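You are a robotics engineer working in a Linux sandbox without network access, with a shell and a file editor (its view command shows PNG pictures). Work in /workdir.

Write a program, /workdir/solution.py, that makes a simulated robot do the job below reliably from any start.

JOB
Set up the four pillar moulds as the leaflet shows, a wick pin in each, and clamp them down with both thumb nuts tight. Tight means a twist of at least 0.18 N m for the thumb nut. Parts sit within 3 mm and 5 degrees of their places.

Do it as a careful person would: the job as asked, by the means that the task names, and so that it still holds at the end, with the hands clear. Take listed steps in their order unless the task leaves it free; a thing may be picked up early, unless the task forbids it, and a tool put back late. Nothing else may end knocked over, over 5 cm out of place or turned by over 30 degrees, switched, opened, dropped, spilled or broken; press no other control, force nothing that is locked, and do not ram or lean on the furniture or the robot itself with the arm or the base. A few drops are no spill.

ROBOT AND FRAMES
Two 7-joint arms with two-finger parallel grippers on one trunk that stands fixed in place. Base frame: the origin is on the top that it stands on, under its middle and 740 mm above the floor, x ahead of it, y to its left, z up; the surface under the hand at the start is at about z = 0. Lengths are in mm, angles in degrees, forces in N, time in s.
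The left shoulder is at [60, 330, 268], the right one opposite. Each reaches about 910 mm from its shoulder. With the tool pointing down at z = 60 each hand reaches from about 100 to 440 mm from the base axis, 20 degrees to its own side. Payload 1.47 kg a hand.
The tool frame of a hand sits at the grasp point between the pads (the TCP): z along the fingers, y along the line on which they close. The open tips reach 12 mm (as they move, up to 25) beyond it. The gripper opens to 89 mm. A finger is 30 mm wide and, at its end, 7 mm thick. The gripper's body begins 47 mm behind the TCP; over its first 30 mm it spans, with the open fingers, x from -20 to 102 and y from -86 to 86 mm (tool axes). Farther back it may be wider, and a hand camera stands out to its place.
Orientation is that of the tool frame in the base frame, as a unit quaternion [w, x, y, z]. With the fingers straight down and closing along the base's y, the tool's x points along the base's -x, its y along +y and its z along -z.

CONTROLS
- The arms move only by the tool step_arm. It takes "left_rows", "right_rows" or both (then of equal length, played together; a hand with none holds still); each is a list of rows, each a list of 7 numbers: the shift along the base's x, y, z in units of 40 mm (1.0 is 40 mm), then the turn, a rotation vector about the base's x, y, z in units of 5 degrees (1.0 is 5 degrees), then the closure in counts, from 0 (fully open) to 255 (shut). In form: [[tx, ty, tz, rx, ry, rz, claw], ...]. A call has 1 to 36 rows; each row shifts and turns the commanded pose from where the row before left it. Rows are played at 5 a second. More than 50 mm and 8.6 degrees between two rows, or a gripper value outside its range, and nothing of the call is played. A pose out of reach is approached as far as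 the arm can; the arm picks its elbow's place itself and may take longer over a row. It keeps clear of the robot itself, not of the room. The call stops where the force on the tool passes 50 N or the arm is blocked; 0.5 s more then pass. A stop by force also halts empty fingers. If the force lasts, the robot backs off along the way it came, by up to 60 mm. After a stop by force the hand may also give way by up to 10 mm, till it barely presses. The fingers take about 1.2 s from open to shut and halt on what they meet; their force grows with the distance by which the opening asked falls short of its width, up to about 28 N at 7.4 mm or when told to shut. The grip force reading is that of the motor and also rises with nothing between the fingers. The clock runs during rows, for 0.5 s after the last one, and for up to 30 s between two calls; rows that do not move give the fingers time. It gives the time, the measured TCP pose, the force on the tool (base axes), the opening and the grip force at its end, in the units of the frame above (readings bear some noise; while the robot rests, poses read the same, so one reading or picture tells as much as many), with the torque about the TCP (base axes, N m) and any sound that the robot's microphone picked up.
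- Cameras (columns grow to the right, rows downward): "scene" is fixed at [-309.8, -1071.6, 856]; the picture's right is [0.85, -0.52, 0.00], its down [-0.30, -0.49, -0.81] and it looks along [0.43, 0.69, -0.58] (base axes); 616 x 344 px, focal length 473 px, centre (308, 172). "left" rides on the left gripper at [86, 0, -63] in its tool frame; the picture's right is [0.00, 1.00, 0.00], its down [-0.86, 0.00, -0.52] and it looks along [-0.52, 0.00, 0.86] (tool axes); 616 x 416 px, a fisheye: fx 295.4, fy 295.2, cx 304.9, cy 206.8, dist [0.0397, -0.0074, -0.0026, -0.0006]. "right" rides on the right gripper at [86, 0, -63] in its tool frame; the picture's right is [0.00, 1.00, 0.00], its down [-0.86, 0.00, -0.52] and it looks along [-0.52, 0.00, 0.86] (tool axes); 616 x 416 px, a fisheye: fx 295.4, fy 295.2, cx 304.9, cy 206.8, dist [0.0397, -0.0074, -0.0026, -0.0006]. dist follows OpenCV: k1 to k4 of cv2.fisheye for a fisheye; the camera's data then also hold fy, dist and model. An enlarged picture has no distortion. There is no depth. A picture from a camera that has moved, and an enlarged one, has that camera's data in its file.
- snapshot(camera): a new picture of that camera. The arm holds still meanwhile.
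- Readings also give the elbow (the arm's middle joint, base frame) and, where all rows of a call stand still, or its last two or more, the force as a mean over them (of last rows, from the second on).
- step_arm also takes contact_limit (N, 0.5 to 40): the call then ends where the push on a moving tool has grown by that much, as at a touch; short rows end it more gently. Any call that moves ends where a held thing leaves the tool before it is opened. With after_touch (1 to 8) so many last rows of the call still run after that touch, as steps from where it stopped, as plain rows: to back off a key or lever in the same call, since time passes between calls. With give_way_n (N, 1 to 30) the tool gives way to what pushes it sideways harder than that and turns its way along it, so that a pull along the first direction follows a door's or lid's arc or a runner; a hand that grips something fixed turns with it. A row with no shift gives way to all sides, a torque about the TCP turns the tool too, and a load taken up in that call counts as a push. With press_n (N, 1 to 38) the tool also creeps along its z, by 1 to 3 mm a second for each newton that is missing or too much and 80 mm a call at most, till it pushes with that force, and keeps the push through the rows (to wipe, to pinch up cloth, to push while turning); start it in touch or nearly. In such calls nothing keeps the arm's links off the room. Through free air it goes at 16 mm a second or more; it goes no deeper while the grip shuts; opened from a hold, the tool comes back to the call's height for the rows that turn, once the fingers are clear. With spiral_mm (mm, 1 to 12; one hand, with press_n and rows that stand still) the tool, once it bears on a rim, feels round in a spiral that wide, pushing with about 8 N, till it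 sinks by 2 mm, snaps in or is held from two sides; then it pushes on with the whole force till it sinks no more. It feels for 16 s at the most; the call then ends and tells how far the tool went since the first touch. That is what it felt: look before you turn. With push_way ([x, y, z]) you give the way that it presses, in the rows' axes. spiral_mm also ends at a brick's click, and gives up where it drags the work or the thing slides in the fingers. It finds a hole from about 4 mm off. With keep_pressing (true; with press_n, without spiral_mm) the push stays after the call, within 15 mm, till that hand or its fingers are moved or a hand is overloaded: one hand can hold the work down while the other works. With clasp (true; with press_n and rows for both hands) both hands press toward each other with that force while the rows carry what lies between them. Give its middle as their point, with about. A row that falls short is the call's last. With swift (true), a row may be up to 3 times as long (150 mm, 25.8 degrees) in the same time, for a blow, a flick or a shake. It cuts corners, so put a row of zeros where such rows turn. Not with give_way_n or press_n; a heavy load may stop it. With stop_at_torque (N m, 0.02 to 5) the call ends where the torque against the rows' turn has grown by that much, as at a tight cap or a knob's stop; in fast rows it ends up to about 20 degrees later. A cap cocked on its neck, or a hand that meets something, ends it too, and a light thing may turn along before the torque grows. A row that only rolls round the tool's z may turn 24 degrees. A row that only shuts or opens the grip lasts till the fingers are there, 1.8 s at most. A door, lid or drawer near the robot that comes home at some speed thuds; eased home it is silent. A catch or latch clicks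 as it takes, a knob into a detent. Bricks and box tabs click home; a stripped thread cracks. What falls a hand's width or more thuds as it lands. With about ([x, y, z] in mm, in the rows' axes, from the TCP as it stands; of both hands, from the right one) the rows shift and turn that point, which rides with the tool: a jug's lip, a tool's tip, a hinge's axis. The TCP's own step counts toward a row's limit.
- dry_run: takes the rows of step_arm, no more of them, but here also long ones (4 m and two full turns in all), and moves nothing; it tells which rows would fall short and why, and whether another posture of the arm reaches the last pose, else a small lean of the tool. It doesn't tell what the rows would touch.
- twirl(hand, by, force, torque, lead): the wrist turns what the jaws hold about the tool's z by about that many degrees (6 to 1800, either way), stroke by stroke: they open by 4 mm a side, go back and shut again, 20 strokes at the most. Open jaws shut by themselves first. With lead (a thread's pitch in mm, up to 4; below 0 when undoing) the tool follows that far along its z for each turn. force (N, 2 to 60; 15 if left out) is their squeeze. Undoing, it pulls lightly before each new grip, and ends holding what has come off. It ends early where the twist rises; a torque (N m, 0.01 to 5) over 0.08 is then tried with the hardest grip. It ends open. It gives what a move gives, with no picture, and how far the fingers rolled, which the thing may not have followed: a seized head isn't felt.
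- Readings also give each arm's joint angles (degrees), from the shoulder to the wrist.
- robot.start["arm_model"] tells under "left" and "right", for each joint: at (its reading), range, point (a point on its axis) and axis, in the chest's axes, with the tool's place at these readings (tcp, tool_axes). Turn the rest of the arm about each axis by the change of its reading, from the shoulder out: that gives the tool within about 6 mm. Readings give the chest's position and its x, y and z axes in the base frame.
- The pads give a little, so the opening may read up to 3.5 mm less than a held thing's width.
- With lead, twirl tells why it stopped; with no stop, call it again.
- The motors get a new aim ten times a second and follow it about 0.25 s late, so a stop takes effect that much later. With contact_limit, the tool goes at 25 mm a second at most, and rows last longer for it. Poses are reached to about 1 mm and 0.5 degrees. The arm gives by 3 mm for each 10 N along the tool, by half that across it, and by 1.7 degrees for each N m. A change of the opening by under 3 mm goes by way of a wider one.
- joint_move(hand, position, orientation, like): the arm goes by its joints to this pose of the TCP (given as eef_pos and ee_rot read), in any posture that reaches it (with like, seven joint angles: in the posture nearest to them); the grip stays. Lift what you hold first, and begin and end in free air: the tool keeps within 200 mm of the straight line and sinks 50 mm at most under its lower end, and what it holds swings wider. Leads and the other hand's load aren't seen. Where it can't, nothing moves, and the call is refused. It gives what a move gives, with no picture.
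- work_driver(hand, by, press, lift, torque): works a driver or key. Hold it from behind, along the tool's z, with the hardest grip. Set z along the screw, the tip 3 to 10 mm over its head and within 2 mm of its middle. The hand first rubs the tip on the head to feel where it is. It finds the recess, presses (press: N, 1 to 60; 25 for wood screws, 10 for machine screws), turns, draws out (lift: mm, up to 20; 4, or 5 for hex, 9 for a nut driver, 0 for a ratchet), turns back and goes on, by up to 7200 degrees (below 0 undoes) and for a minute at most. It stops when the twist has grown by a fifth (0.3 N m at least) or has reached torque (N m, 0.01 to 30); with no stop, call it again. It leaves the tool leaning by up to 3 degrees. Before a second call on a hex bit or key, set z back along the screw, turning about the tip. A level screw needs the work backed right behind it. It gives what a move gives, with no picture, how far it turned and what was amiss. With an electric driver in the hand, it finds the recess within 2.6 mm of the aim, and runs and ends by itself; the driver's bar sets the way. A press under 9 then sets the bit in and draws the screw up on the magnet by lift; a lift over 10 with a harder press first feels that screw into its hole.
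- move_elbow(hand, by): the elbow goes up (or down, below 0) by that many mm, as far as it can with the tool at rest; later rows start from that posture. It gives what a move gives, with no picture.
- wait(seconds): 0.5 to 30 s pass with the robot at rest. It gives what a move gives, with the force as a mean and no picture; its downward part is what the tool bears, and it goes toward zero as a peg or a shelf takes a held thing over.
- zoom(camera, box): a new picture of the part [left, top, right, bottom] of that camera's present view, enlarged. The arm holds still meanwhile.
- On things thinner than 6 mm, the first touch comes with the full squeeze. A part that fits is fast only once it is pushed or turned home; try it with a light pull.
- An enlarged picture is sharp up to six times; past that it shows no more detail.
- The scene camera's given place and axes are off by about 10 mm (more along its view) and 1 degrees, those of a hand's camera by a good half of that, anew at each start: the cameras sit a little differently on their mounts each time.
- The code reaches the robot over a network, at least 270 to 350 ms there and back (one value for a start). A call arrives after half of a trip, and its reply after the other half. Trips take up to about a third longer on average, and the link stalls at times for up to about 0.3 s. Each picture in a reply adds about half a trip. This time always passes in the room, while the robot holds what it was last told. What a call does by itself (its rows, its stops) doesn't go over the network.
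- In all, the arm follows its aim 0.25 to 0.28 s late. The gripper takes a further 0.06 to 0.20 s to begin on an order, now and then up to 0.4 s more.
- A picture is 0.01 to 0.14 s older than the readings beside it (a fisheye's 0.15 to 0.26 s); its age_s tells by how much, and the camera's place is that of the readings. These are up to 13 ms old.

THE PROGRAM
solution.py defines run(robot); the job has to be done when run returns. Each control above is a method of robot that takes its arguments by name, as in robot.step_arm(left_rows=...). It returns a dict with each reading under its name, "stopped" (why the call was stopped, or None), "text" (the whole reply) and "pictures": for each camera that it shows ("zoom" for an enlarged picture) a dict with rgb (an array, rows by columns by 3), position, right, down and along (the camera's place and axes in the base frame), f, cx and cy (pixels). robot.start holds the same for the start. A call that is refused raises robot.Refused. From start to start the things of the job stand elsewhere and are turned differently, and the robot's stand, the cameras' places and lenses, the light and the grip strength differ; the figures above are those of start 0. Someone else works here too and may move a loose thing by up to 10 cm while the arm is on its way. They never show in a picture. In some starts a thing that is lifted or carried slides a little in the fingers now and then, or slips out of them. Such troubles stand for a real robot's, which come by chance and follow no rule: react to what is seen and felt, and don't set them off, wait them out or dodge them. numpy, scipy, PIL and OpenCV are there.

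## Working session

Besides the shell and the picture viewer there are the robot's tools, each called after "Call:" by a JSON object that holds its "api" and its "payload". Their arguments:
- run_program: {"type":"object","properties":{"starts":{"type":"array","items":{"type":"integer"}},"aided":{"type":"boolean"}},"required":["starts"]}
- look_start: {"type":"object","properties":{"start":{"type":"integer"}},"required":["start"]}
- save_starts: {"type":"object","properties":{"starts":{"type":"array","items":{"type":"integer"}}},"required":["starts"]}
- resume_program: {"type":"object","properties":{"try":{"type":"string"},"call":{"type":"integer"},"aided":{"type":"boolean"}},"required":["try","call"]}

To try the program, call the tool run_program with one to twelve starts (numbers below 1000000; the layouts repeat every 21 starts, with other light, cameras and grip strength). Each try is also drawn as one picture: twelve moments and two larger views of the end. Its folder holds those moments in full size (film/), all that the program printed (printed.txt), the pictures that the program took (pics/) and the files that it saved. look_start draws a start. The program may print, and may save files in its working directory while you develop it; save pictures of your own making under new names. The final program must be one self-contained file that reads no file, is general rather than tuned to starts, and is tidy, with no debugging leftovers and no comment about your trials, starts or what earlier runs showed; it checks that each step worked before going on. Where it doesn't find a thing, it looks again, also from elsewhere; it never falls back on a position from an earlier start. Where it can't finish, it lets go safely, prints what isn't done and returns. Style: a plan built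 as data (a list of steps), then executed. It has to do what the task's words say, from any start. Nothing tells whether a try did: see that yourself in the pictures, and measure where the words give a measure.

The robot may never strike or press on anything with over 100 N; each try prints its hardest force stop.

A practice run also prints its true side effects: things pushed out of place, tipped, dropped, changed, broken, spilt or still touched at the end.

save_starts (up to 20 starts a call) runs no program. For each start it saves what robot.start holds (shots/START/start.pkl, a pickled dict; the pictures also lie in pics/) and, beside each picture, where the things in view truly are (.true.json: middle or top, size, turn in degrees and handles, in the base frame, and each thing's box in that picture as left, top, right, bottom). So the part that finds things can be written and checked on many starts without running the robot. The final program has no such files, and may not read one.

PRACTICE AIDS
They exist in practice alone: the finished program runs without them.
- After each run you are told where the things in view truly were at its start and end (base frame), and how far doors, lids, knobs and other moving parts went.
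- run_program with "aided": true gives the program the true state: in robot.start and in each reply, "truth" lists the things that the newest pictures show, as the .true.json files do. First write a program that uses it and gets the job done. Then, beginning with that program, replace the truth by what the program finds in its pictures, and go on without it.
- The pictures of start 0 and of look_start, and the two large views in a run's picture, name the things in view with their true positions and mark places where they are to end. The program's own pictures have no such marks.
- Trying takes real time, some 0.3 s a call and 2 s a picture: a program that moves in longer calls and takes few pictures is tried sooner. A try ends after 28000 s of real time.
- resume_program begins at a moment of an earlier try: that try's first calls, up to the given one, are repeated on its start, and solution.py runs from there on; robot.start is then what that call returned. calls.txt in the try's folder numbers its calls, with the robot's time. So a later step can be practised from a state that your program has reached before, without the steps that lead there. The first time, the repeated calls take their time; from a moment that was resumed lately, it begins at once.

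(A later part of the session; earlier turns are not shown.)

```bash
cd /workdir; rm -f runs/031*/pics/*; grep -h PRESS runs/031*/log.txt; sed -n '/STEP set in the pin of the red/,$p' runs/031_start147/log.txt | cut -c1-130 | grep -v "^station\|^likely\|^elbow" | awk '/^dry/{d++; if(d<=1)print; next}{d=0; print}' | awk '/^study/{s++; if(s<=1)print; next}{s=0; print}' | head -260
```

```text
STEP set in the pin of the red mould call 269 t=530
== pin right 3.47 0.0 -160.0 0.0 557.5 [-31. -25.  33. 152.  18.  51. -32.] 
see pin [-0.05  0.05  0.  ] 0.9 [054]
grip 4.8 26.3 [ 0.28  0.02 -0.11] [-0.8  0.5 -0.5] 
swing [2.34 0.1  0.02] 0.9 [055]
hold [-0.03  0.14  4.28] [-0.  0.  0.] 0.59 0.8 [056]
TROUBLE the pin does not sit well in the fingers 
swing [-0.27 -0.06 -0.  ] 0.86 [057]
down [-0.84  0.24 -4.26] -4.27 [-0.6 -0.1  0.8] 
STEP set in the pin of the red mould call 305 t=609
== pin left 3.17 0.0 -250.0 0.0 620.6 [-19. -18.  43. 146.  16.  48. -58.] 
see pin [ 0.83 -0.72  0.  ] 0.9 [058]
grip 4.8 26.5 [-0.11  0.59  0.39] [ 0.6  0.3 -1. ] 
swing [-1.04 -0.28  0.01] 0.94 [059]
seat [ 0.88 -2.03  0.  ] 0.92 97 [060]
ready [ 0.03  0.32 -0.01] [-0.1  -0.19  0.18] 
touch [-0.47 -0.18 -0.11] [0.7 0.8 0.7] 
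check [-0.38  1.64 -1.24] 0.19 0.97 [061]
STEP set in the pin of the yellow mould call 329 t=649
== pin right 3.33 0.0 30.0 0.0 666.6 [-48. -33.  36. 156.  23.  54. 120.] 
see pin [-0.25 -0.7   0.  ] 0.8 [062]
grip 4.6 26.3 [ 0.7  -0.22 -0.28] [-0.3 -0.2 -0.7] 
swing [ 3.19 -0.01 -0.04] 0.91 [063]
hold [0.06 0.21 6.06] [-0. -0.  0.] 0.64 0.75 [064]
TROUBLE the pin does not sit well in the fingers 
swing [-0.5   0.02  0.01] 0.73 [065]
down [-0.1   0.09 -4.52] -4.53 [-0.4 -0.3  0.1] 
STEP set in the pin of the yellow mould call 360 t=719
== pin right 3.27 0.0 90.0 0.0 734.1 [ 28.  36.  39.  88. -24.  65. 161.] 
see pin [0.33 0.07 0.  ] 0.82 [066]
grip 4.8 26.6 [ 0.32 -0.67 -1.11] [-0.2 -0.9 -0.2] 
swing [ 2.73 -0.06  0.04] 0.91 [067]
hold [-0.02  0.16  5.11] [ 0. -0. -0.] 0.64 0.78 [068]
TROUBLE the pin does not sit well in the fingers 
swing [-0.07 -0.07 -0.  ] 0.76 [069]
down [ 0.85  0.46 -5.  ] -5.01 [-0.4 -0.5  0.9] 
STEP set in the pin of the yellow mould call 392 t=786
== pin right 3.28 0.0 90.0 0.0 800.8 [ 20.  40.  50.  88. -33.  67. 166.] 
see pin [0.32 0.5  0.  ] 0.77 [070]
grip 4.6 26.6 [ 0.58 -0.32 -0.89] [ 0.4 -0.3 -0.1] 
swing [ 3.81 -0.34  0.04] 0.88 [071]
hold [-0.02  0.05  7.11] [-0. -0. -0.] 0.61 0.76 [072]
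TROUBLE the pin does not sit well in the fingers 
swing [ 0.05 -0.08 -0.  ] 0.83 [073]
down [ 1.1   0.7  -7.39] -7.4 [-0.6 -0.1  0.8] 
STEP set in the pin of the yellow mould call 420 t=849
== pin right 3.3 0.0 90.0 0.0 866.4 [-102.  -33.  153.   88.   16.   62.  137.] 
see pin [ 0.66 -0.    0.  ] 0.7 [074]
grip 4.5 26.0 [-0.37  0.69  0.35] [-0.8 -0.6  0.6] 
swing [ 2.2  -0.25 -0.02] 0.91 [075]
seat [ 0.28 -1.35  0.  ] 0.96 123 [076]
ready [-0.2   0.73 -0.32] [-0.22 -0.26 -0.23] 
touch [-0.4   0.33  4.48] [-0.6 -0.1  1.5] 
press 4.48 [-1.1 -1.3  6.8] 
swing [ 0.35 -0.05 -0.01] 0.92 [077]
seat [0.07 0.26 0.  ] 0.94 123 [078]
ready [ 0.43 -0.16 -0.19] [ 0.35  0.21 -0.31] 
touch [0.83 0.04 4.51] [ 0.6 -0.5  0.8] 
press 4.4 [-1.6 -1.5  7.1] 
spiral 3.11 [ 0.2 -0.8  7.7] None 
swing [-0.14  0.    0.01] 0.79 [079]
seat [-0.27 -0.08  0.  ] 0.94 122 [080]
ready [-0.06  0.32  0.51] [ 0.4  -0.14 -0.07] 
touch [-0.06  0.12  2.91] [-0.1  0.4  0.6] 
press 2.61 [-1.2 -1.8  7.1] 
spiral -2.39 [1.2 0.  9.2] None 
check [-0.36  0.94 -0.73] 0.25 0.97 [081]
STEP set in the pin of the green mould call 474 t=963
park ('right', array([-83.7,  21.8, 128.5, 140.9, -19.6,  53. , 161.9])) 
== pin right 0.17 0.0 -180.0 0.0 986.5 [-42. -34.  20. 159.  14.  54. -33.] 
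see pin [0.29 0.25 0.  ] 0.84 [082]
grip 4.8 26.5 [-0.04  0.25 -0.32] [ 0.1  0.  -0.1] 
swing [ 4.24 -0.14 -0.  ] 0.87 [083]
hold [0.01 0.06 7.51] [-0. -0. -0.] 0.49 0.93 [084]
TROUBLE the pin does not sit well in the fingers 
swing [ 0.01 -0.07 -0.  ] 0.85 [085]
down [ 0.39  0.37 -5.02] -5.02 [ 0.4 -0.2  1.5] 
STEP set in the pin of the green mould call 514 t=1047
== pin right 3.28 0.0 -70.0 0.0 1060.8 [ 19.  42.  52.  87. -35.  68. -34.] 
see pin [-0.91 -2.46  0.  ] 0.51 [086]
grip 4.8 26.1 [ 0.11 -0.28 -0.83] [-0.4  0.2  0.2] 
swing [ 4.21 -0.25  0.01] 0.91 [087]
hold [-0.06 -0.24  8.58] [0. 0. 0.] 0.37 0.7 [088]
TROUBLE the pin does not sit well in the fingers 
swing [-0.08  0.26 -0.  ] 0.79 [089]
down [ 0.27  0.44 -8.58] -8.58 [-0.6  0.5  0. ] 
STEP set in the pin of the green mould call 547 t=1119
== pin right 3.29 0.0 -90.0 0.0 1134.3 [ 19.  41.  52.  88. -35.  68. -12.] 
see pin [ 1.96 -1.74  0.  ] 0.62 [090]
grip 4.5 26.4 [ 0.81 -0.18 -0.51] [0.2 0.2 0.3] 
stopped stopped in row 12 (right hand): the held thing left the tool; the commanded pose is now the measured one None 
TROUBLE the right arm did not get through (stopped in row 12 (right hand): the held thing left the tool; the commanded pose is now
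plate [339.8  -93.08   0.  ] -93.66 0.96 0.96 482 1.49 
again ['pin'] 
study pin [323.12 136.1    0.52] -0.0 0.22 0.94 1.0 [095]
STEP set in the pin of the green mould call 598 t=1242
== pin left 0.3 0.0 -90.0 0.0 1250.8 [ 17. -21.  20. 154.  10.  46. 119.] 
see pin [-0.8   1.89  0.  ] 0.74 [098]
grip 4.9 26.4 [ 0.42 -0.06 -0.63] [-0.9 -0.2  0.1] 
stopped stopped in row 11 (left hand): the held thing left the tool; the commanded pose is now the measured one None 
TROUBLE the left arm did not get through (stopped in row 11 (left hand): the held thing left the tool; the commanded pose is now t
plate [340.05 -92.83   0.  ] -93.78 0.93 0.93 464 1.84 
again ['pin'] 
study pin [274.29  99.95   0.62] -0.0 0.14 0.91 1.0 [103]
STEP set in the pin of the green mould call 660 t=1384
== pin left 0.31 0.0 -110.0 0.0 1393.4 [ 29. -23.  18. 156.   9.  47. 110.] 
see pin [-0.28  1.19  0.  ] 0.87 [106]
grip 4.8 26.5 [-0.55 -0.12 -0.53] [ 0.1 -0.3  0.3] 
swing [-1.09 -0.44  0.  ] 0.96 [107]
seat [ 0.44 -1.91  0.  ] 0.89 90 [108]
ready [ 1.2 -0.1  0.7] [-0.02 -0.02  0.07] 
touch [ 1.1 -0.2  4.6] [-0.1  0.9  0.6] 
press 4.1 [-2.3  2.9  8.8] 
swing [ 0.55 -0.02  0.01] 0.94 [109]
seat [0.46 0.2  0.  ] 0.82 91 [110]
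ready [ 0.37 -1.16 -0.23] [ 0.1  -0.09  0.01] 
touch [-0.03 -0.36  0.47] [-1.   0.6  0.4] 
check [-0.23 -1.29 -3.1 ] 0.32 0.95 [111]
check [ 0.19 -0.51 -0.22] 0.24 0.91 [112]
STEP set in the pin of the blue mould call 701 t=1453
== pin right 4.56 0.0 -120.0 0.0 1476.3 [-37.  -8.  22. 142.   4.  46. -78.] 
see pin [-0.13  0.61  0.  ] 0.84 [113]
grip 4.8 26.5 [0.14 0.27 0.07] [ 0.6 -0.2  0.2] 
swing [2.61 0.   0.01] 0.85 [114]
hold [0.   0.09 4.37] [ 0.  0. -0.] 0.63 0.85 [115]
TROUBLE the pin does not sit well in the fingers 
swing [ 1.34 -0.17  0.  ] 0.81 [116]
down [-0.73  0.42 -0.98] -0.99 [ 0.  -0.1  0. ] 
STEP set in the pin of the blue mould call 734 t=1526
== pin left 3.15 0.0 -220.0 0.0 1535.6 [ -2. -13.  27. 146.   8.  45. -22.] 
see pin [ 3.73 -1.94  0.  ] 0.95 [117]
grip 4.9 26.1 [-0.03 -0.39  0.55] [-0.6 -0.7  0.8] 
swing [-0.71 -0.57 -0.01] 0.96 [118]
seat [ 0.65 -1.27  0.  ] 0.96 61 [119]
ready [-0.48 -0.34 -0.4 ] [-0.02 -0.05 -0.09] 
touch [ 0.02 -0.04  0.4 ] [-0.3 -0.2 -0.3] 
check [-0.58 -0.37 -0.26] 0.46 0.97 [120]
STEP set in the tube of the red mould call 759 t=1569
== red tube left 0.55 0.0 60.0 0.0 1574.3 [ 18. -17.  48. 144.  18.  49. -68.] 
see red tube [-0.09 -1.49  0.  ] 0.92 [121]
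grip 46.3 27.3 [ 0.04 -0.29 -0.93] [0.9 0.2 2. ] 
hold [-0.97 -0.55  0.61] [-0.   -0.04 -0.  ] 0.96 0.96 [122]
seat [0.01 0.17 0.  ] 0.95 139 [123]
ready [ 0.75 -0.25  0.79] [-0.03  0.2  -0.23] 
touch [-0.45 -0.65 -0.71] [-0.1  0.5  1.2] 
check [-1.77 -1.45 -1.05] 0.71 0.97 [124]
STEP set in the tube of the yellow mould call 780 t=1601
== yellow tube left 2.96 0.0 10.0 0.0 1608.1 [  -5.   28.   26.   96.  -14.   59. -144.] 
see yellow tube [-0.55 -1.29  0.  ] 0.89 [125]
grip 41.6 27.3 [-0.89  0.33 -0.14] [ 0.1 -1.2  0.3] 
hold [-0.86 -0.59  0.74] [ 0.   -0.09 -0.  ] 0.96 0.96 [126]
seat [-0.08  0.09  0.  ] 0.95 144 [127]
ready [-0.23  0.82  0.16] [-0.11 -0.33  0.04] 
touch [ 0.17 -0.68 -0.84] [0.  0.5 0.4] 
check [-0.36 -0.3  -1.15] 0.28 0.95 [128]
STEP set in the tube of the green mould call 806 t=1643
park ('left', array([ -2.3,  14.2,  60. , 119.2, -14.7,  54.8, -57.9])) 
== green tube left 0.63 0.0 -230.0 0.0 1661.9 [-17. -46.  30. 166.  24.  58. -59.] 
see green tube [ 0.96 -0.93  0.  ] 0.86 [129]
grip 34.9 27.5 [ 0.32  0.2  -0.27] [0.9 0.9 0.7] 
hold [-1.12 -0.48  0.55] [-0.  -0.3 -0. ] 0.81 0.81 [130]
seat [-0.41 -0.07  0.  ] 0.85 144 [131]
ready [-0.83 -0.23 -0.65] [ 0.21  0.37 -0.07] 
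touch [-0.23  0.17 -0.55] [-0.4  0.2  0.8] 
check [-1.29 -1.32 -0.56] 0.75 0.97 [132]
STEP set in the tube of the blue mould call 833 t=1693
park ('left', array([-68.5, -31. , 118.4, 105. ,  31.1,  62.5, -65.3])) 
== blue tube left 0.45 0.0 -260.0 0.0 1717.4 [-16.  18.  48. 116. -17.  52. -39.] 
see blue tube [ 0.41 -0.87  0.  ] 0.88 [133]
grip 29.2 27.9 [-0.37 -0.   -0.34] [-0.1  0.2  0.1] 
hold [-1.09 -0.65  0.92] [ 0.   -0.14  0.  ] 0.96 0.96 [134]
seat [-0.36  1.02  0.  ] 0.83 145 [135]
ready [ 0.2  -0.25 -0.32] [-0.33  0.27 -0.25] 
touch [ 0.3  -0.15 -0.22] [0.4 0.6 1.1] 
check [-1.26 -2.37  0.16] 0.59 0.96 [136]
STEP set in the cap of the red mould call 863 t=1752
== red cap right 11.92 0.0 -180.0 10.0 1776.8 [-23. -42.  20. 163.  12.  68. -15.] 
see red cap [ 0.39 -0.02  0.  ] 1.0 [137]
see red cap [0.06 0.03 0.  ] 0.91 [138]
grip 56.0 27.0 [-0.5  -0.51 -0.06] [ 0.9 -0.2  0.8] 
hold [ 2.79 -0.16  0.19] [ 0.   -0.12  0.  ] 0.25 0.9 [139]
seat [-0.1   1.18  0.  ] 0.94 77 [140]
ready [-0.08  0.14  0.15] [-0.07  0.15  0.1 ] 
touch [-0.38 -0.16  7.05] [-0.4 -0.7  0.8] 
press 5.45 [0.2 0.3 6.6] 
stopped stopped in row 2 (right hand): it sank and bears again, or is held from two sides; the commanded pose is now the measured 
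spiral 0.13 [ 0.2 -1.1  1. ] stopped in row 2 (right hand): it sank and bears again, or is held from two sides; the commanded pose
check [ 0.47 -0.91 -0.04] 0.19 0.96 [141]
STEP set in the cap of the yellow mould call 894 t=1810
== yellow cap right 28.28 0.0 -180.0 20.0 1820.4 [ 12. -30.  54. 147.  44.  71.  38.] 
see yellow cap [0.85 0.5  0.  ] 1.0 [142]
see yellow cap [ 0.35 -0.17  0.  ] 0.77 [143]
grip 50.7 27.2 [0.75 0.48 0.8 ] [ 0.5 -0.7  0. ] 
hold [ 3.16 -0.55  0.29] [ 0.   -0.18  0.  ] 0.23 0.85 [144]
seat [0.24 1.24 0.  ] 0.96 106 [145]
ready [-0.32  0.02  0.49] [-0.36  0.14 -0.28] 
touch [ 0.38 -0.48  3.49] [-0.4  0.   0.1] 
press 2.19 [-1.4 -0.4  6.9] 
check [ 2.02 -2.31  0.72] 0.51 0.3 [146]
check [0.25 2.91 1.88] 4.59 0.41 [147]
check [0.55 2.64 2.2 ] 6.41 0.48 [148]
TROUBLE the yellow cap is not where it was 
plate [339.74 -93.31   0.  ] -93.68 0.8 0.8 537 1.68 
again ['yellow cap'] 
study yellow cap [340.81 -64.91 104.41] -83.42 12.82 0.86 1.0 [153]
STEP set in the cap of the yellow mould call 970 t=1956
== yellow cap right 0.18 0.0 -110.0 0.0 1966.2 [ 27. -10.  16. 141.   4.  50. -30.] 
see yellow cap [-0.09 -0.06  0.  ] 0.7 [156]
grip 52.6 27.1 [-0.33 -0.2  -0.23] [-0.4 -1.5  0.6] 
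stopped stopped in row 11 (right hand): the held thing left the tool; the commanded pose is now the measured one None 
TROUBLE the right arm did not get through (stopped in row 11 (right hand): the held thing left the tool; the commanded pose is now
plate [340.25 -92.75   0.  ] -93.63 0.84 0.84 496 1.53 
again ['yellow cap'] 
study yellow cap [182.39 -99.35   0.26] -0.0 1.6 0.92 1.0 [161]
STEP set in the cap of the yellow mould call 1031 t=2078
== yellow cap right 0.52 0.0 -250.0 0.0 2095.0 [ 38. -40.  26. 164.  20.  55. 116.] 
see yellow cap [ 0.67 -0.38  0.  ] 0.97 [164]
see yellow cap [-0.35 -0.23  0.  ] 0.74 [165]
grip 52.0 27.7 [0.18 0.22 0.23] [-0.1  0.  -0.6] 
hold [ 2.22 -0.03  0.24] [-0.    0.68  0.  ] 0.87 0.87 [166]
seat [0.5  0.55 0.  ] 0.99 85 [167]
ready [ 0.73 -0.66  0.13] [-0.05  0.25 -0.32] 
touch [ 0.13 -0.06  2.93] [0.  0.3 0.9] 
press 2.72 [-1.2 -0.5  8.2] 
spiral 2.33 [-1.6 -0.1  7.1] None 
hold [ 2.49 -0.01 -0.74] [ 0.  13.2  0. ] 0.38 0.84 [168]
seat [ 1.05 -0.54  0.  ] 0.97 95 [169]
ready [-0.2  -0.15  0.25] [ 0.05  0.11 -0.22] 
touch [-0.2  -0.35  4.75] [ 1.1  0.  -0.1] 
press 1.46 [-1.4 -0.8  8.5] 
check [-0.05  0.21  1.95] 10.67 0.93 [170]
check [-0.11  0.92  1.51] 10.33 0.93 [171]
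check [0.11 0.84 1.82] 10.4 0.93 [172]
TROUBLE the yellow cap is not on its seat 
STEP set in the cap of the yellow mould call 1088 t=2193
== yellow cap right 3.05 0.0 -110.0 0.0 2203.5 [-15. -17.  57. 140.  18.  51. -41.] 
see yellow cap [-0.31  0.43  0.  ] 0.65 [173]
grip 51.8 26.7 [0.02 0.01 0.18] [ 0.2 -0.5  0.6] 
hold [ 2.84  0.06 -0.53] [ 0.   -0.71  0.  ] 0.91 0.91 [174]
down [-0.29  0.21  0.29] 0.21 [-0.6  0.3  1.4] 
== yellow cap right 0.21 0.0 -260.0 0.0 2250.1 [ 47. -33.  17. 161.  13.  52. 133.] 
see yellow cap [ 2.99 -0.69  0.  ] 0.97 [175]
see yellow cap [-0.01 -0.22  0.  ] 0.97 [176]
grip 50.8 26.7 [ 0.15 -0.   -0.71] [ 0.5 -0.3 -0.1] 
hold [ 1.97 -0.13  0.25] [-0.   -0.42  0.  ] 0.88 0.88 [177]
seat [-0.32  0.24  0.  ] 0.99 85 [178]
ready [ 0.98 -0.42 -0.54] [-0.02  0.11  0.09] 
touch [-0.42 -0.52  5.66] [-0.6 -0.7  1.5] 
press 4.57 [-2.9 -2.8  6.6] 
spiral 0.59 [-2.7 -0.8  7. ] None 
check [ 0.68 -0.52 -0.39] 0.29 0.94 [179]
STEP set in the cap of the green mould call 1138 t=2295
== green cap right 1.97 0.0 -150.0 0.0 2303.9 [  2.   5. -23. 126.   2.  50. -52.] 
see green cap [-0.01  0.5   0.  ] 1.0 [180]
see green cap [ 0.21 -0.39  0.  ] 0.99 [181]
grip 44.3 27.4 [-0.4  -0.03 -0.84] [ 0.8 -0.1  0.2] 
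hold [ 2.44 -0.16 -0.03] [ 0.    0.07 -0.  ] 0.61 0.79 [182]
seat [0.05 1.4  0.  ] 0.99 89 [183]
ready [-0.13 -0.01 -0.38] [ 0.15 -0.03 -0.15] 
touch [0.27 0.39 8.32] [-0.5  0.1  0.1] 
```

```bash
cd /workdir && wc -l src/*.py && ls runs | tail -30
```

```text
   155 src/a_geometry.py
   253 src/b_kit.py
    42 src/c_hand.py
   247 src/d_vision.py
   257 src/e_arm.py
   328 src/f_survey.py
   316 src/g_scene.py
   310 src/h_hands.py
    77 src/i_survey.py
   431 src/j_job.py
    86 src/k_plan.py
  2502 total
029_start119
029_start121
029_start123
029_start124
029_start125
029_start91
030_start129
030_start130
030_start133
030_start134
030_start135
030_start136
030_start137
030_start138
030_start141
030_start143
030_start145
030_start149
031_start147
031_start148
031_start152
031_start153
031_start154
031_start158
031_start160
031_start161
031_start163
031_start165
031_start167
031_start170
```

```bash
cd /workdir && cat src/a_geometry.py src/b_kit.py src/c_hand.py
```

```text
"""Set up the pillar mould kit: feet, wick pins, tubes, caps, clamp bar and thumb nuts.

The hand cameras survey the table and calibrate themselves on the coloured parts.
The leaflet's steps are then laid out as a plan and carried out one by one; each
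part is found again just before it is gripped, measured in the hand, set in by
touch and checked in a picture.  Lengths are in mm and angles in degrees.
"""
import re
from copy import copy
from dataclasses import dataclass, field, replace
from functools import lru_cache
from itertools import chain, islice, product

import cv2
import numpy as np
from scipy import ndimage
from scipy.optimize import least_squares
from scipy.sparse import coo_matrix
from scipy.sparse.csgraph import dijkstra
from scipy.spatial import ConvexHull
from scipy.spatial.transform import Rotation

# ------------------------------------------------------------------ geometry

UP = np.array([0.0, 0.0, 1.0])
POINTING_DOWN = np.diag([-1.0, 1.0, -1.0])


def turn(vector):
    """Rotation matrix of a rotation vector in degrees."""
    return cv2.Rodrigues(np.radians(np.asarray(vector, float)))[0]


def turn_y(angle):
    c, s = np.cos(np.radians(angle)), np.sin(np.radians(angle))
    return np.array([[c, 0, s], [0, 1, 0], [-s, 0, c]])


def turn_z(angle):
    c, s = np.cos(np.radians(angle)), np.sin(np.radians(angle))
    return np.array([[c, -s, 0], [s, c, 0], [0, 0, 1]])


def turn_between(start, end):
    """Rotation vector (degrees, base axes) that takes one orientation to another."""
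    return Rotation.from_matrix(end @ start.T).as_rotvec(degrees=True)


def heading(vector):
    return float(np.degrees(np.arctan2(vector[1], vector[0])))


def wrap(angle):
    return (angle + 180) % 360 - 180


def unit(vector):
    return vector / np.maximum(np.linalg.norm(vector, axis=-1, keepdims=True), 1e-9)


def apart(a, b):
    """Distance between two points as seen from above."""
    return float(np.hypot(a[0] - b[0], a[1] - b[1]))


@dataclass
class Pose:
    """A frame: its origin and its axes (as columns)."""
    at: np.ndarray
    axes: np.ndarray = field(default_factory=lambda: np.eye(3))

    def __post_init__(self):
        self.at = np.array(self.at, float)

    def __matmul__(self, other):
        return Pose(self.apply(other.at), self.axes @ other.axes)

    def apply(self, points):
        return np.asarray(points, float) @ self.axes.T + self.at

    def inverse(self):
        return Pose(-self.at @ self.axes, self.axes.T)

    def shifted(self, by):
        return Pose(self.at + by, self.axes)

    def nudged(self, change):
        """Shifted by change[:3] and turned about its origin by change[3:]."""
        return Pose(self.at + change[:3], turn(change[3:]) @ self.axes)

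    @property
    def yaw(self):
        return heading(self.axes[:, 0])

    @property
    def lean(self):
        """Angle of its z from the vertical."""
        return float(np.degrees(np.arccos(np.clip(self.axes[2, 2], -1, 1))))


def outside(*gaps):
    """Distance from a box, given the signed distances from its faces; below zero inside."""
    gaps = np.stack(np.broadcast_arrays(*gaps))
    return np.linalg.norm(np.maximum(gaps, 0), axis=0) + np.minimum(gaps.max(axis=0), 0)


@dataclass
class Block:
    """A solid up to the level `top`, on a rectangle that is rounded out by `radius`."""
    at: np.ndarray
    radius: float
    top: float
    half: tuple = (0, 0)
    yaw: float = 0.0
    bottom: float = -100.0

    def beside(self, points):
        local = np.abs((points[..., :2] - self.at[:2]) @ turn_z(self.yaw)[:2, :2]) - self.half
        return outside(local[..., 0], local[..., 1]) - self.radius

    def distance(self, points):
        return outside(self.beside(points), np.maximum(points[..., 2] - self.top, self.bottom - points[..., 2]))

    def is_under(self, point):
        """Whether it is a round thing in the same stack as a point."""
        return apart(self.at, point) < 5 and max(self.half) < 10


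def cheapest_path(costs, first, last):
    """The cells (rows and columns) of the cheapest way across a map of costs."""
    index = np.arange(costs.size).reshape(costs.shape)
    steps = [(index[:, :-1], index[:, 1:], 1), (index[:-1], index[1:], 1),
             (index[:-1, :-1], index[1:, 1:], np.sqrt(2)), (index[:-1, 1:], index[1:, :-1], np.sqrt(2))]
    starts, ends, lengths = np.hstack([[a.ravel(), b.ravel(), np.full(a.size, length)] for a, b, length in steps])
    starts, ends = starts.astype(int), ends.astype(int)
    graph = coo_matrix((lengths * (costs.flat[starts] + costs.flat[ends]), (starts, ends)), (costs.size,) * 2)
    _, onward = dijkstra(graph, directed=False, indices=index[last], return_predecessors=True)
    path = [index[first]]
    while path[-1] != index[last]:
        path.append(onward[path[-1]])
    return np.unravel_index(path, costs.shape)


def surface(hulls, spacing):
    """Points all over the convex hulls of these sets of corners."""
    points = []
    for corners in hulls:
        for a, b, c in corners[ConvexHull(corners).simplices]:
            count = int(np.linalg.norm([a - b, b - c, c - a], axis=1).max() / spacing * 1.5) + 1
            u, v = np.triu_indices(count + 1)
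            points.append(a + np.outer(u / count, b - a) + np.outer(1 - v / count, c - a))
    points = np.concatenate(points)
    return points[np.unique(np.rint(points / spacing), axis=0, return_index=True)[1]]


# ------------------------------------------------------------------- the kit

COLOURS = ("red", "yellow", "green", "blue")
RINGS = ("foot", "cap")
RING_RADIUS = dict(zip(COLOURS, (29.0, 26.0, 23.0, 20.0)))
TUBE_RADIUS = dict(zip(COLOURS, (24.0, 21.0, 18.0, 15.0)))
RECESS_AT = dict(zip(COLOURS, (-100.0, -26.0, 42.0, 104.0)))   # along the plate
HEIGHT = {"foot": 20.0, "pin": 100.0, "tube": 90.0, "cap": 14.0, "bar": 14.0, "nut": 16.8, "plate": 16.0}
PLATE_HALF = (165.0, 45.0)
BAR_HALF = (162.0, 8.0)
STUD_AT, STUD_RADIUS, STUD_TOP = 150.0, 3.0, 140.0
RECESS_PLAY = 0.9
PIN_RADIUS, DISC_RADIUS, DISC_HEIGHT = 2.45, 11.0, 4.0
TUBE_WALL = 2.7
HOLE_RADIUS, CHAMFER = 4.3, 0.25
NUT_RADIUS, BOSS_RADIUS, BOSS_HEIGHT, PITCH = 14.6, 7.8, 7.3, 1.0
LEAFLET_HALF, LEAFLET_LENGTH, LEAFLET_LEAN = 210.0, 297.0, 28.3
LEAFLET_DEPTH = 195.0    # its stand reaches back to the wall
SEAT_Z = {"foot": 10.0, "pin": 15.0, "tube": 20.0, "cap": 102.0, "bar": 116.0, "nut": 136.2}     # underside, in place
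ENTRY_Z = {"foot": 16.0, "pin": 20.0, "tube": 30.0, "cap": 111.0, "bar": 140.0, "nut": 140.0}   # where it begins to fit
CLAMPED_Z = 130.0        # the underside of a nut that is screwed down
GRIP_Z = {"foot": 8.0, "pin": 55.0, "tube": 62.0, "cap": 2.5, "bar": 2.5, "nut": 5.0}            # finger tips, on the part


OUTLINE, CREASE, DETAIL = range(3)     # an edge counts in the outline only, wherever it shows, or only from close by


class Shape:
    """The edges of a part in its own frame, whose origin is the middle of its underside.

    An edge is a row of points, each with its tangent and the normals of the two
    faces that meet there.  `channel` and `sign` tell how the outline stands out.
    """

    def __init__(self, channel="grey", sign=0):
        self.channel, self.sign = channel, sign
        self.samples = np.zeros((0, 4, 3))
        self.roles = np.zeros(0, int)
        self.walls = []

    def add(self, points, tangents, face_a, face_b, role):
        rows = np.stack(np.broadcast_arrays(points, tangents, face_a, face_b), axis=1)
        self.samples = np.concatenate([self.samples, rows])
        self.roles = np.concatenate([self.roles, np.full(len(rows), role)])
        return self

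    def circle(self, radius, z, role=OUTLINE, face=1, x=0.0, count=64):
        angle = (np.arange(count) + 0.5) * 2 * np.pi / count
        out = np.column_stack([np.cos(angle), np.sin(angle), np.zeros(count)])
        return self.add(out * radius + [x, 0, z], np.cross(UP, out), face * UP, out, role)

    def hole(self, radius, z, role=CREASE, face=1, x=0.0, count=48):
        self.circle(radius, z, role, face, x, count).samples[-count:, 3] = face * UP
        return self

    def chamfer(self, radius, z, size, count=64):
        self.circle(radius - size, z, count=count).circle(radius, z - size, count=count)
        upper, lower = self.samples[-2 * count:-count], self.samples[-count:]
        upper[:, 3] = lower[:, 2] = unit(upper[:, 3] + UP)
        return self

    def wall(self, radius, low, high, count=10, taper=0.0):
        heights = np.linspace(low, high, count + 2)[1:-1]
        self.walls.append((radius - taper * (heights - low), heights, taper))
        return self

    def cylinder(self, radius, low, high):
        return self.circle(radius, high, DETAIL).circle(radius, low, face=-1).wall(radius, low, high, 3)

    def box(self, half_x, half_y, height, spacing, role):
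        half, eye = np.array([half_x, half_y, height / 2]), np.eye(3)
        for along in range(3):
            a, b = (along + 1) % 3, (along + 2) % 3
            count = max(4, int(2 * half[along] / spacing))
            row = np.outer(np.linspace(-1, 1, count + 2)[1:-1] * half[along], eye[along]) + UP * height / 2
            for face_a in (eye[a], -eye[a]):
                for face_b in (eye[b], -eye[b]):
                    self.add(row + (face_a + face_b) * half, eye[along], face_a, face_b, role)
        return self

    def seen_from(self, eye, close):
        """Points, tangents, outward directions and contrast signs of the edges that show."""
        points, tangents, face_a, face_b = self.samples.transpose(1, 0, 2)
        front_a, front_b = (np.sum((eye - points) * face, axis=1) > 0 for face in (face_a, face_b))
        outline = front_a != front_b
        shown = outline | front_a & ((self.roles == CREASE) | (self.roles == DETAIL) & close)
        rows = [(points[shown], tangents[shown], (face_a + face_b)[shown], self.sign * outline[shown])]
        distance = np.hypot(*eye[:2])
        for radii, heights, taper in self.walls:
            cosine = (radii[0] - taper * (eye[2] - heights[0])) / max(distance, 1e-6)
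            for side in (-1, 1) if abs(cosine) < 0.77 else ():
                angle = np.arctan2(eye[1], eye[0]) + side * np.arccos(cosine)
                out = np.tile([np.cos(angle), np.sin(angle), 0], (len(heights), 1))
                rows.append((out * radii[:, None] + np.outer(heights, UP), UP - taper * out,
                             out, np.full(len(heights), self.sign)))
        return [np.concatenate(column) for column in zip(*rows)]


def disc_shape():
    return (Shape().circle(DISC_RADIUS - 0.3, DISC_HEIGHT - 0.2, DETAIL, count=40)
            .circle(DISC_RADIUS - 0.1, 0.5, face=-1, count=40))


@lru_cache
def shape_of(kind, colour=None, sunk=False):
    height = HEIGHT[kind]
    if kind in RINGS:
        radius = RING_RADIUS[colour]
        shape = Shape(colour, 1).cylinder(radius - 0.15, 5.0 if sunk else 1.3 if kind == "foot" else 0.3, height - 0.3)
        if kind == "foot":
            return shape.hole(radius - 3.15, height, DETAIL)
        return (shape.hole(radius - 7.05, height, DETAIL).hole(radius - 3.2, 0, DETAIL, face=-1)
                .hole(7.5, height, DETAIL, count=20).hole(3.15, height, DETAIL, count=20))
    if kind == "tube":
        radius = TUBE_RADIUS[colour]
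        return (Shape().circle(radius - 0.3, height, CREASE, count=48).hole(radius - TUBE_WALL, height, count=64)
                .circle(radius, 0, face=-1, count=48).hole(radius - TUBE_WALL, 0, face=-1).wall(radius, 0, height, count=14))
    if kind == "pin":
        return (disc_shape().wall(PIN_RADIUS, DISC_HEIGHT, height - 6, count=18)
                .wall(PIN_RADIUS, height - 5, height, count=10, taper=0.36).circle(0.7, height, count=24))
    if kind == "nut":
        return (Shape("light", -1).chamfer(NUT_RADIUS, height, 1).circle(NUT_RADIUS, BOSS_HEIGHT, face=-1)
                .wall(NUT_RADIUS, BOSS_HEIGHT, height - 1, 3).hole(3.3, height, DETAIL, count=40)
                .hole(BOSS_RADIUS, 0, DETAIL, face=-1, count=24).hole(3.3, 0, DETAIL, face=-1, count=24))
    if kind == "bar":
        shape = Shape().box(BAR_HALF[0] - CHAMFER, BAR_HALF[1] - CHAMFER, height, 6, DETAIL)
        for x in (-STUD_AT, STUD_AT):
            shape.hole(HOLE_RADIUS, height, x=x, count=16).hole(HOLE_RADIUS, 0, x=x, count=16, face=-1)
        return shape
    shape = Shape("light", -1).box(*PLATE_HALF, height, 6, OUTLINE)
    for colour in COLOURS:
        shape.hole(RING_RADIUS[colour] + RECESS_PLAY, height, x=RECESS_AT[colour])
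    return shape


def leaflet_shape():
    up, front, side = turn_y(LEAFLET_LEAN) @ UP, turn_y(LEAFLET_LEAN) @ [-1, 0, 0], np.array([0.0, 1, 0])
    shape, share = Shape(), np.linspace(0, 1, 30)[:, None]
    for end in (-1, 1):
        shape.add(end * LEAFLET_HALF * side + share * LEAFLET_LENGTH * up, up, front, end * side, CREASE)
        shape.add((2 * share - 1) * LEAFLET_HALF * side + (end > 0) * LEAFLET_LENGTH * up, side, front, end * up, CREASE)
    return shape


LEAFLET_SHAPE = leaflet_shape()
PLATE_OUTLINE = Shape("light", -1).box(*PLATE_HALF, HEIGHT["plate"], 6, OUTLINE)
HELD_PIN_SHAPE = disc_shape().wall(PIN_RADIUS, 12, 45, count=5)
STUD_SHAPE = Shape().hole(2.0, 0, count=24).circle(STUD_RADIUS, -1.5, count=24).wall(STUD_RADIUS, -24, -2)


@dataclass(eq=False)
class Part:
    kind: str
    colour: str = None       # for a tube: the colour of the foot that it fits
    pose: Pose = None

    def __str__(self):
        return f"{self.colour} {self.kind}" if self.colour else self.kind

    @property
    def shape(self):
        in_recess = self.kind == "foot" and self.pose is not None and abs(self.pose.at[2] - SEAT_Z["foot"]) < 3
        return shape_of(self.kind, self.colour, in_recess)

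    @property
    def height(self):
        return HEIGHT[self.kind]

    @property
    def radius(self):
        if self.kind in RINGS:
            return RING_RADIUS[self.colour]
        if self.kind == "tube":
            return TUBE_RADIUS[self.colour]
        return {"pin": PIN_RADIUS, "nut": NUT_RADIUS, "bar": BAR_HALF[1], "plate": PLATE_HALF[1]}[self.kind]

    @property
    def width(self):
        """The width at which the fingers hold it."""
        return self.height if self.kind == "bar" and not self.upright else 2 * self.radius

    @property
    def upright(self):
        return self.pose.lean < 20

    @property
    def middle(self):
        return self.middle_at(self.pose)

    @property
    def top(self):
        return self.outline(self.pose)[:, 2].max()

    def middle_at(self, pose):
        return pose.apply(UP * self.height / 2)

    def centred(self, frame, axes):
        """Its pose when its middle is at a frame's origin and it has these axes in that frame."""
        return frame @ Pose(0 * UP, axes) @ Pose(-UP * self.height / 2)

    def outline(self, pose):
        """Its corner points, were it at this pose."""
        return pose.apply(np.concatenate(self.hulls()))

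    def flipped(self, pose):
        """The pose in which it takes up the same room, end for end."""
        return pose @ Pose(UP * self.height, turn_y(180))

    def blocks(self):
        """The room that it takes up."""
        at, yaw = self.pose.at, self.pose.yaw
        if self.kind == "plate":
            return [Block(at, 0, self.height, PLATE_HALF, yaw)] \
                + [Block(self.pose.apply([x, 0, 0]), STUD_RADIUS, STUD_TOP) for x in (-STUD_AT, STUD_AT)]
        top = self.top
        if self.kind == "bar":
            return [Block(self.middle, 0, top, BAR_HALF, yaw)]
        axis = self.pose.axes[:, 2]
        rounding = self.radius * abs(axis[2])
        body = Block(self.middle, rounding, top, (np.hypot(*axis[:2]) * self.height / 2, self.radius - rounding), heading(axis))
        return [body, Block(at, DISC_RADIUS, at[2] + (DISC_HEIGHT if self.upright else DISC_RADIUS))] if self.kind == "pin" else [body]

    def distance(self, pose, points):
        """How far these points are from the round part, were it at this pose."""
        x, y, z = pose.inverse().apply(points).T
        return outside(np.hypot(x, y) - self.radius, np.abs(z - self.height / 2) - self.height / 2).min()

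    def hold_in(self, tool):
        """Its pose in a tool that grips it; a tube's top is the end nearer to the hand."""
        hold = tool.inverse() @ self.pose
        hold = self.flipped(hold) if self.kind == "tube" and hold.lean < 90 else hold
        return hold.shifted(-self.middle_at(hold) * [0, 1, 0])

    def overlaps(self, pose):
        """Whether something else at this pose would stand where this part does."""
        return min(block.beside(pose.at) for block in self.blocks()) < 6

    def coincides(self, other):
        """Whether a like part is in the same place."""
        return self.kind == other.kind and np.linalg.norm(self.middle - other.middle) < 8

    def hulls(self):
        """Corner points of its convex pieces, in its own frame."""
        rim = self.shape.samples[:, 0]
        if self.kind == "plate":
            stud = STUD_SHAPE.samples[:, 0] * [1, 1, 0]
            return [rim] + [np.concatenate([stud + [x, 0, z] for z in (0, STUD_TOP)]) for x in (-STUD_AT, STUD_AT)]
        if self.kind == "pin":
            disc = rim[rim[:, 2] < 10]
            return [disc, np.concatenate([disc * [0.25, 0.25, 0] + UP * z for z in (0, self.height)])]
        return [rim]


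# ---------------------------------------------------------- the hand's shape

CAMERA_ON_TOOL = Pose([86, 0, -63], np.array([[0, -0.8561, -0.5168], [1, 0, 0], [0, -0.5168, 0.8561]]))
FULL_OPENING = 89.0


def tip_reach(opening):
    """How far the finger tips stand beyond the TCP."""
    return float(np.sqrt(55.0 ** 2 - (opening / 2 - 9.7) ** 2) - 29.9)


def finger_hulls(opening):
    """Corner points of the convex pieces of both fingers, in the tool frame."""
    gap, tip = opening / 2, tip_reach(opening)
    knuckle = (np.interp(opening, [0, 47, 89], [52, 72, 86]), np.interp(opening, [0, 47, 89], [-36, -46, -63]))
    pad = [(15, gap, tip), (15, gap + 7.5, tip), (15, gap, tip - 33), (15, gap + 13, tip - 33)]
    links = [(15, gap + 1, tip - 33), (15, gap + 15, tip - 33), (15, min(gap + 2, 30), -46), (9, *knuckle),
             (9, knuckle[0] - 4, knuckle[1] + 8), (9, 50, knuckle[1] - 22)]
    return [np.array([(sx * x, sy * y, z) for x, y, z in piece for sx in (-1, 1)])
            for piece in (pad, links) for sy in (-1, 1)]


def slab(*levels):
    """Corner points of a convex piece, given as (z, x from, x to, half width in y) at some levels."""
    return np.array([(x, sy * y, z) for z, x0, x1, y in levels for x in (x0, x1) for sy in (-1, 1)], float)


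PALM_HULL = slab((-45, -21, 21, 51), (-100, -24, 24, 51), (-145, -24, 24, 43))
BODY_HULLS = [PALM_HULL,
              slab((-45, -22, 22, 25), (-100, -32, 32, 20), (-145, -37, 37, 18)),
              slab((-76, -57, -30, 15), (-113, -57, -30, 15)),                      # connector box
              slab((-59, 88, 94, 15), (-72, 70, 103, 15), (-93, 80, 100, 15)),      # camera
              slab((-80, 74, 80, 6), (-108, 30, 50, 6), (-120, 30, 34, 6)),         # its stalk
              slab((-145, -38, 38, 50), (-270, -45, 45, 50))]                       # wrist
BODY_POINTS = surface(BODY_HULLS[:-1], 5)


@lru_cache
def hand_points(opening, spacing):
    return surface(finger_hulls(opening) + BODY_HULLS, spacing)
```

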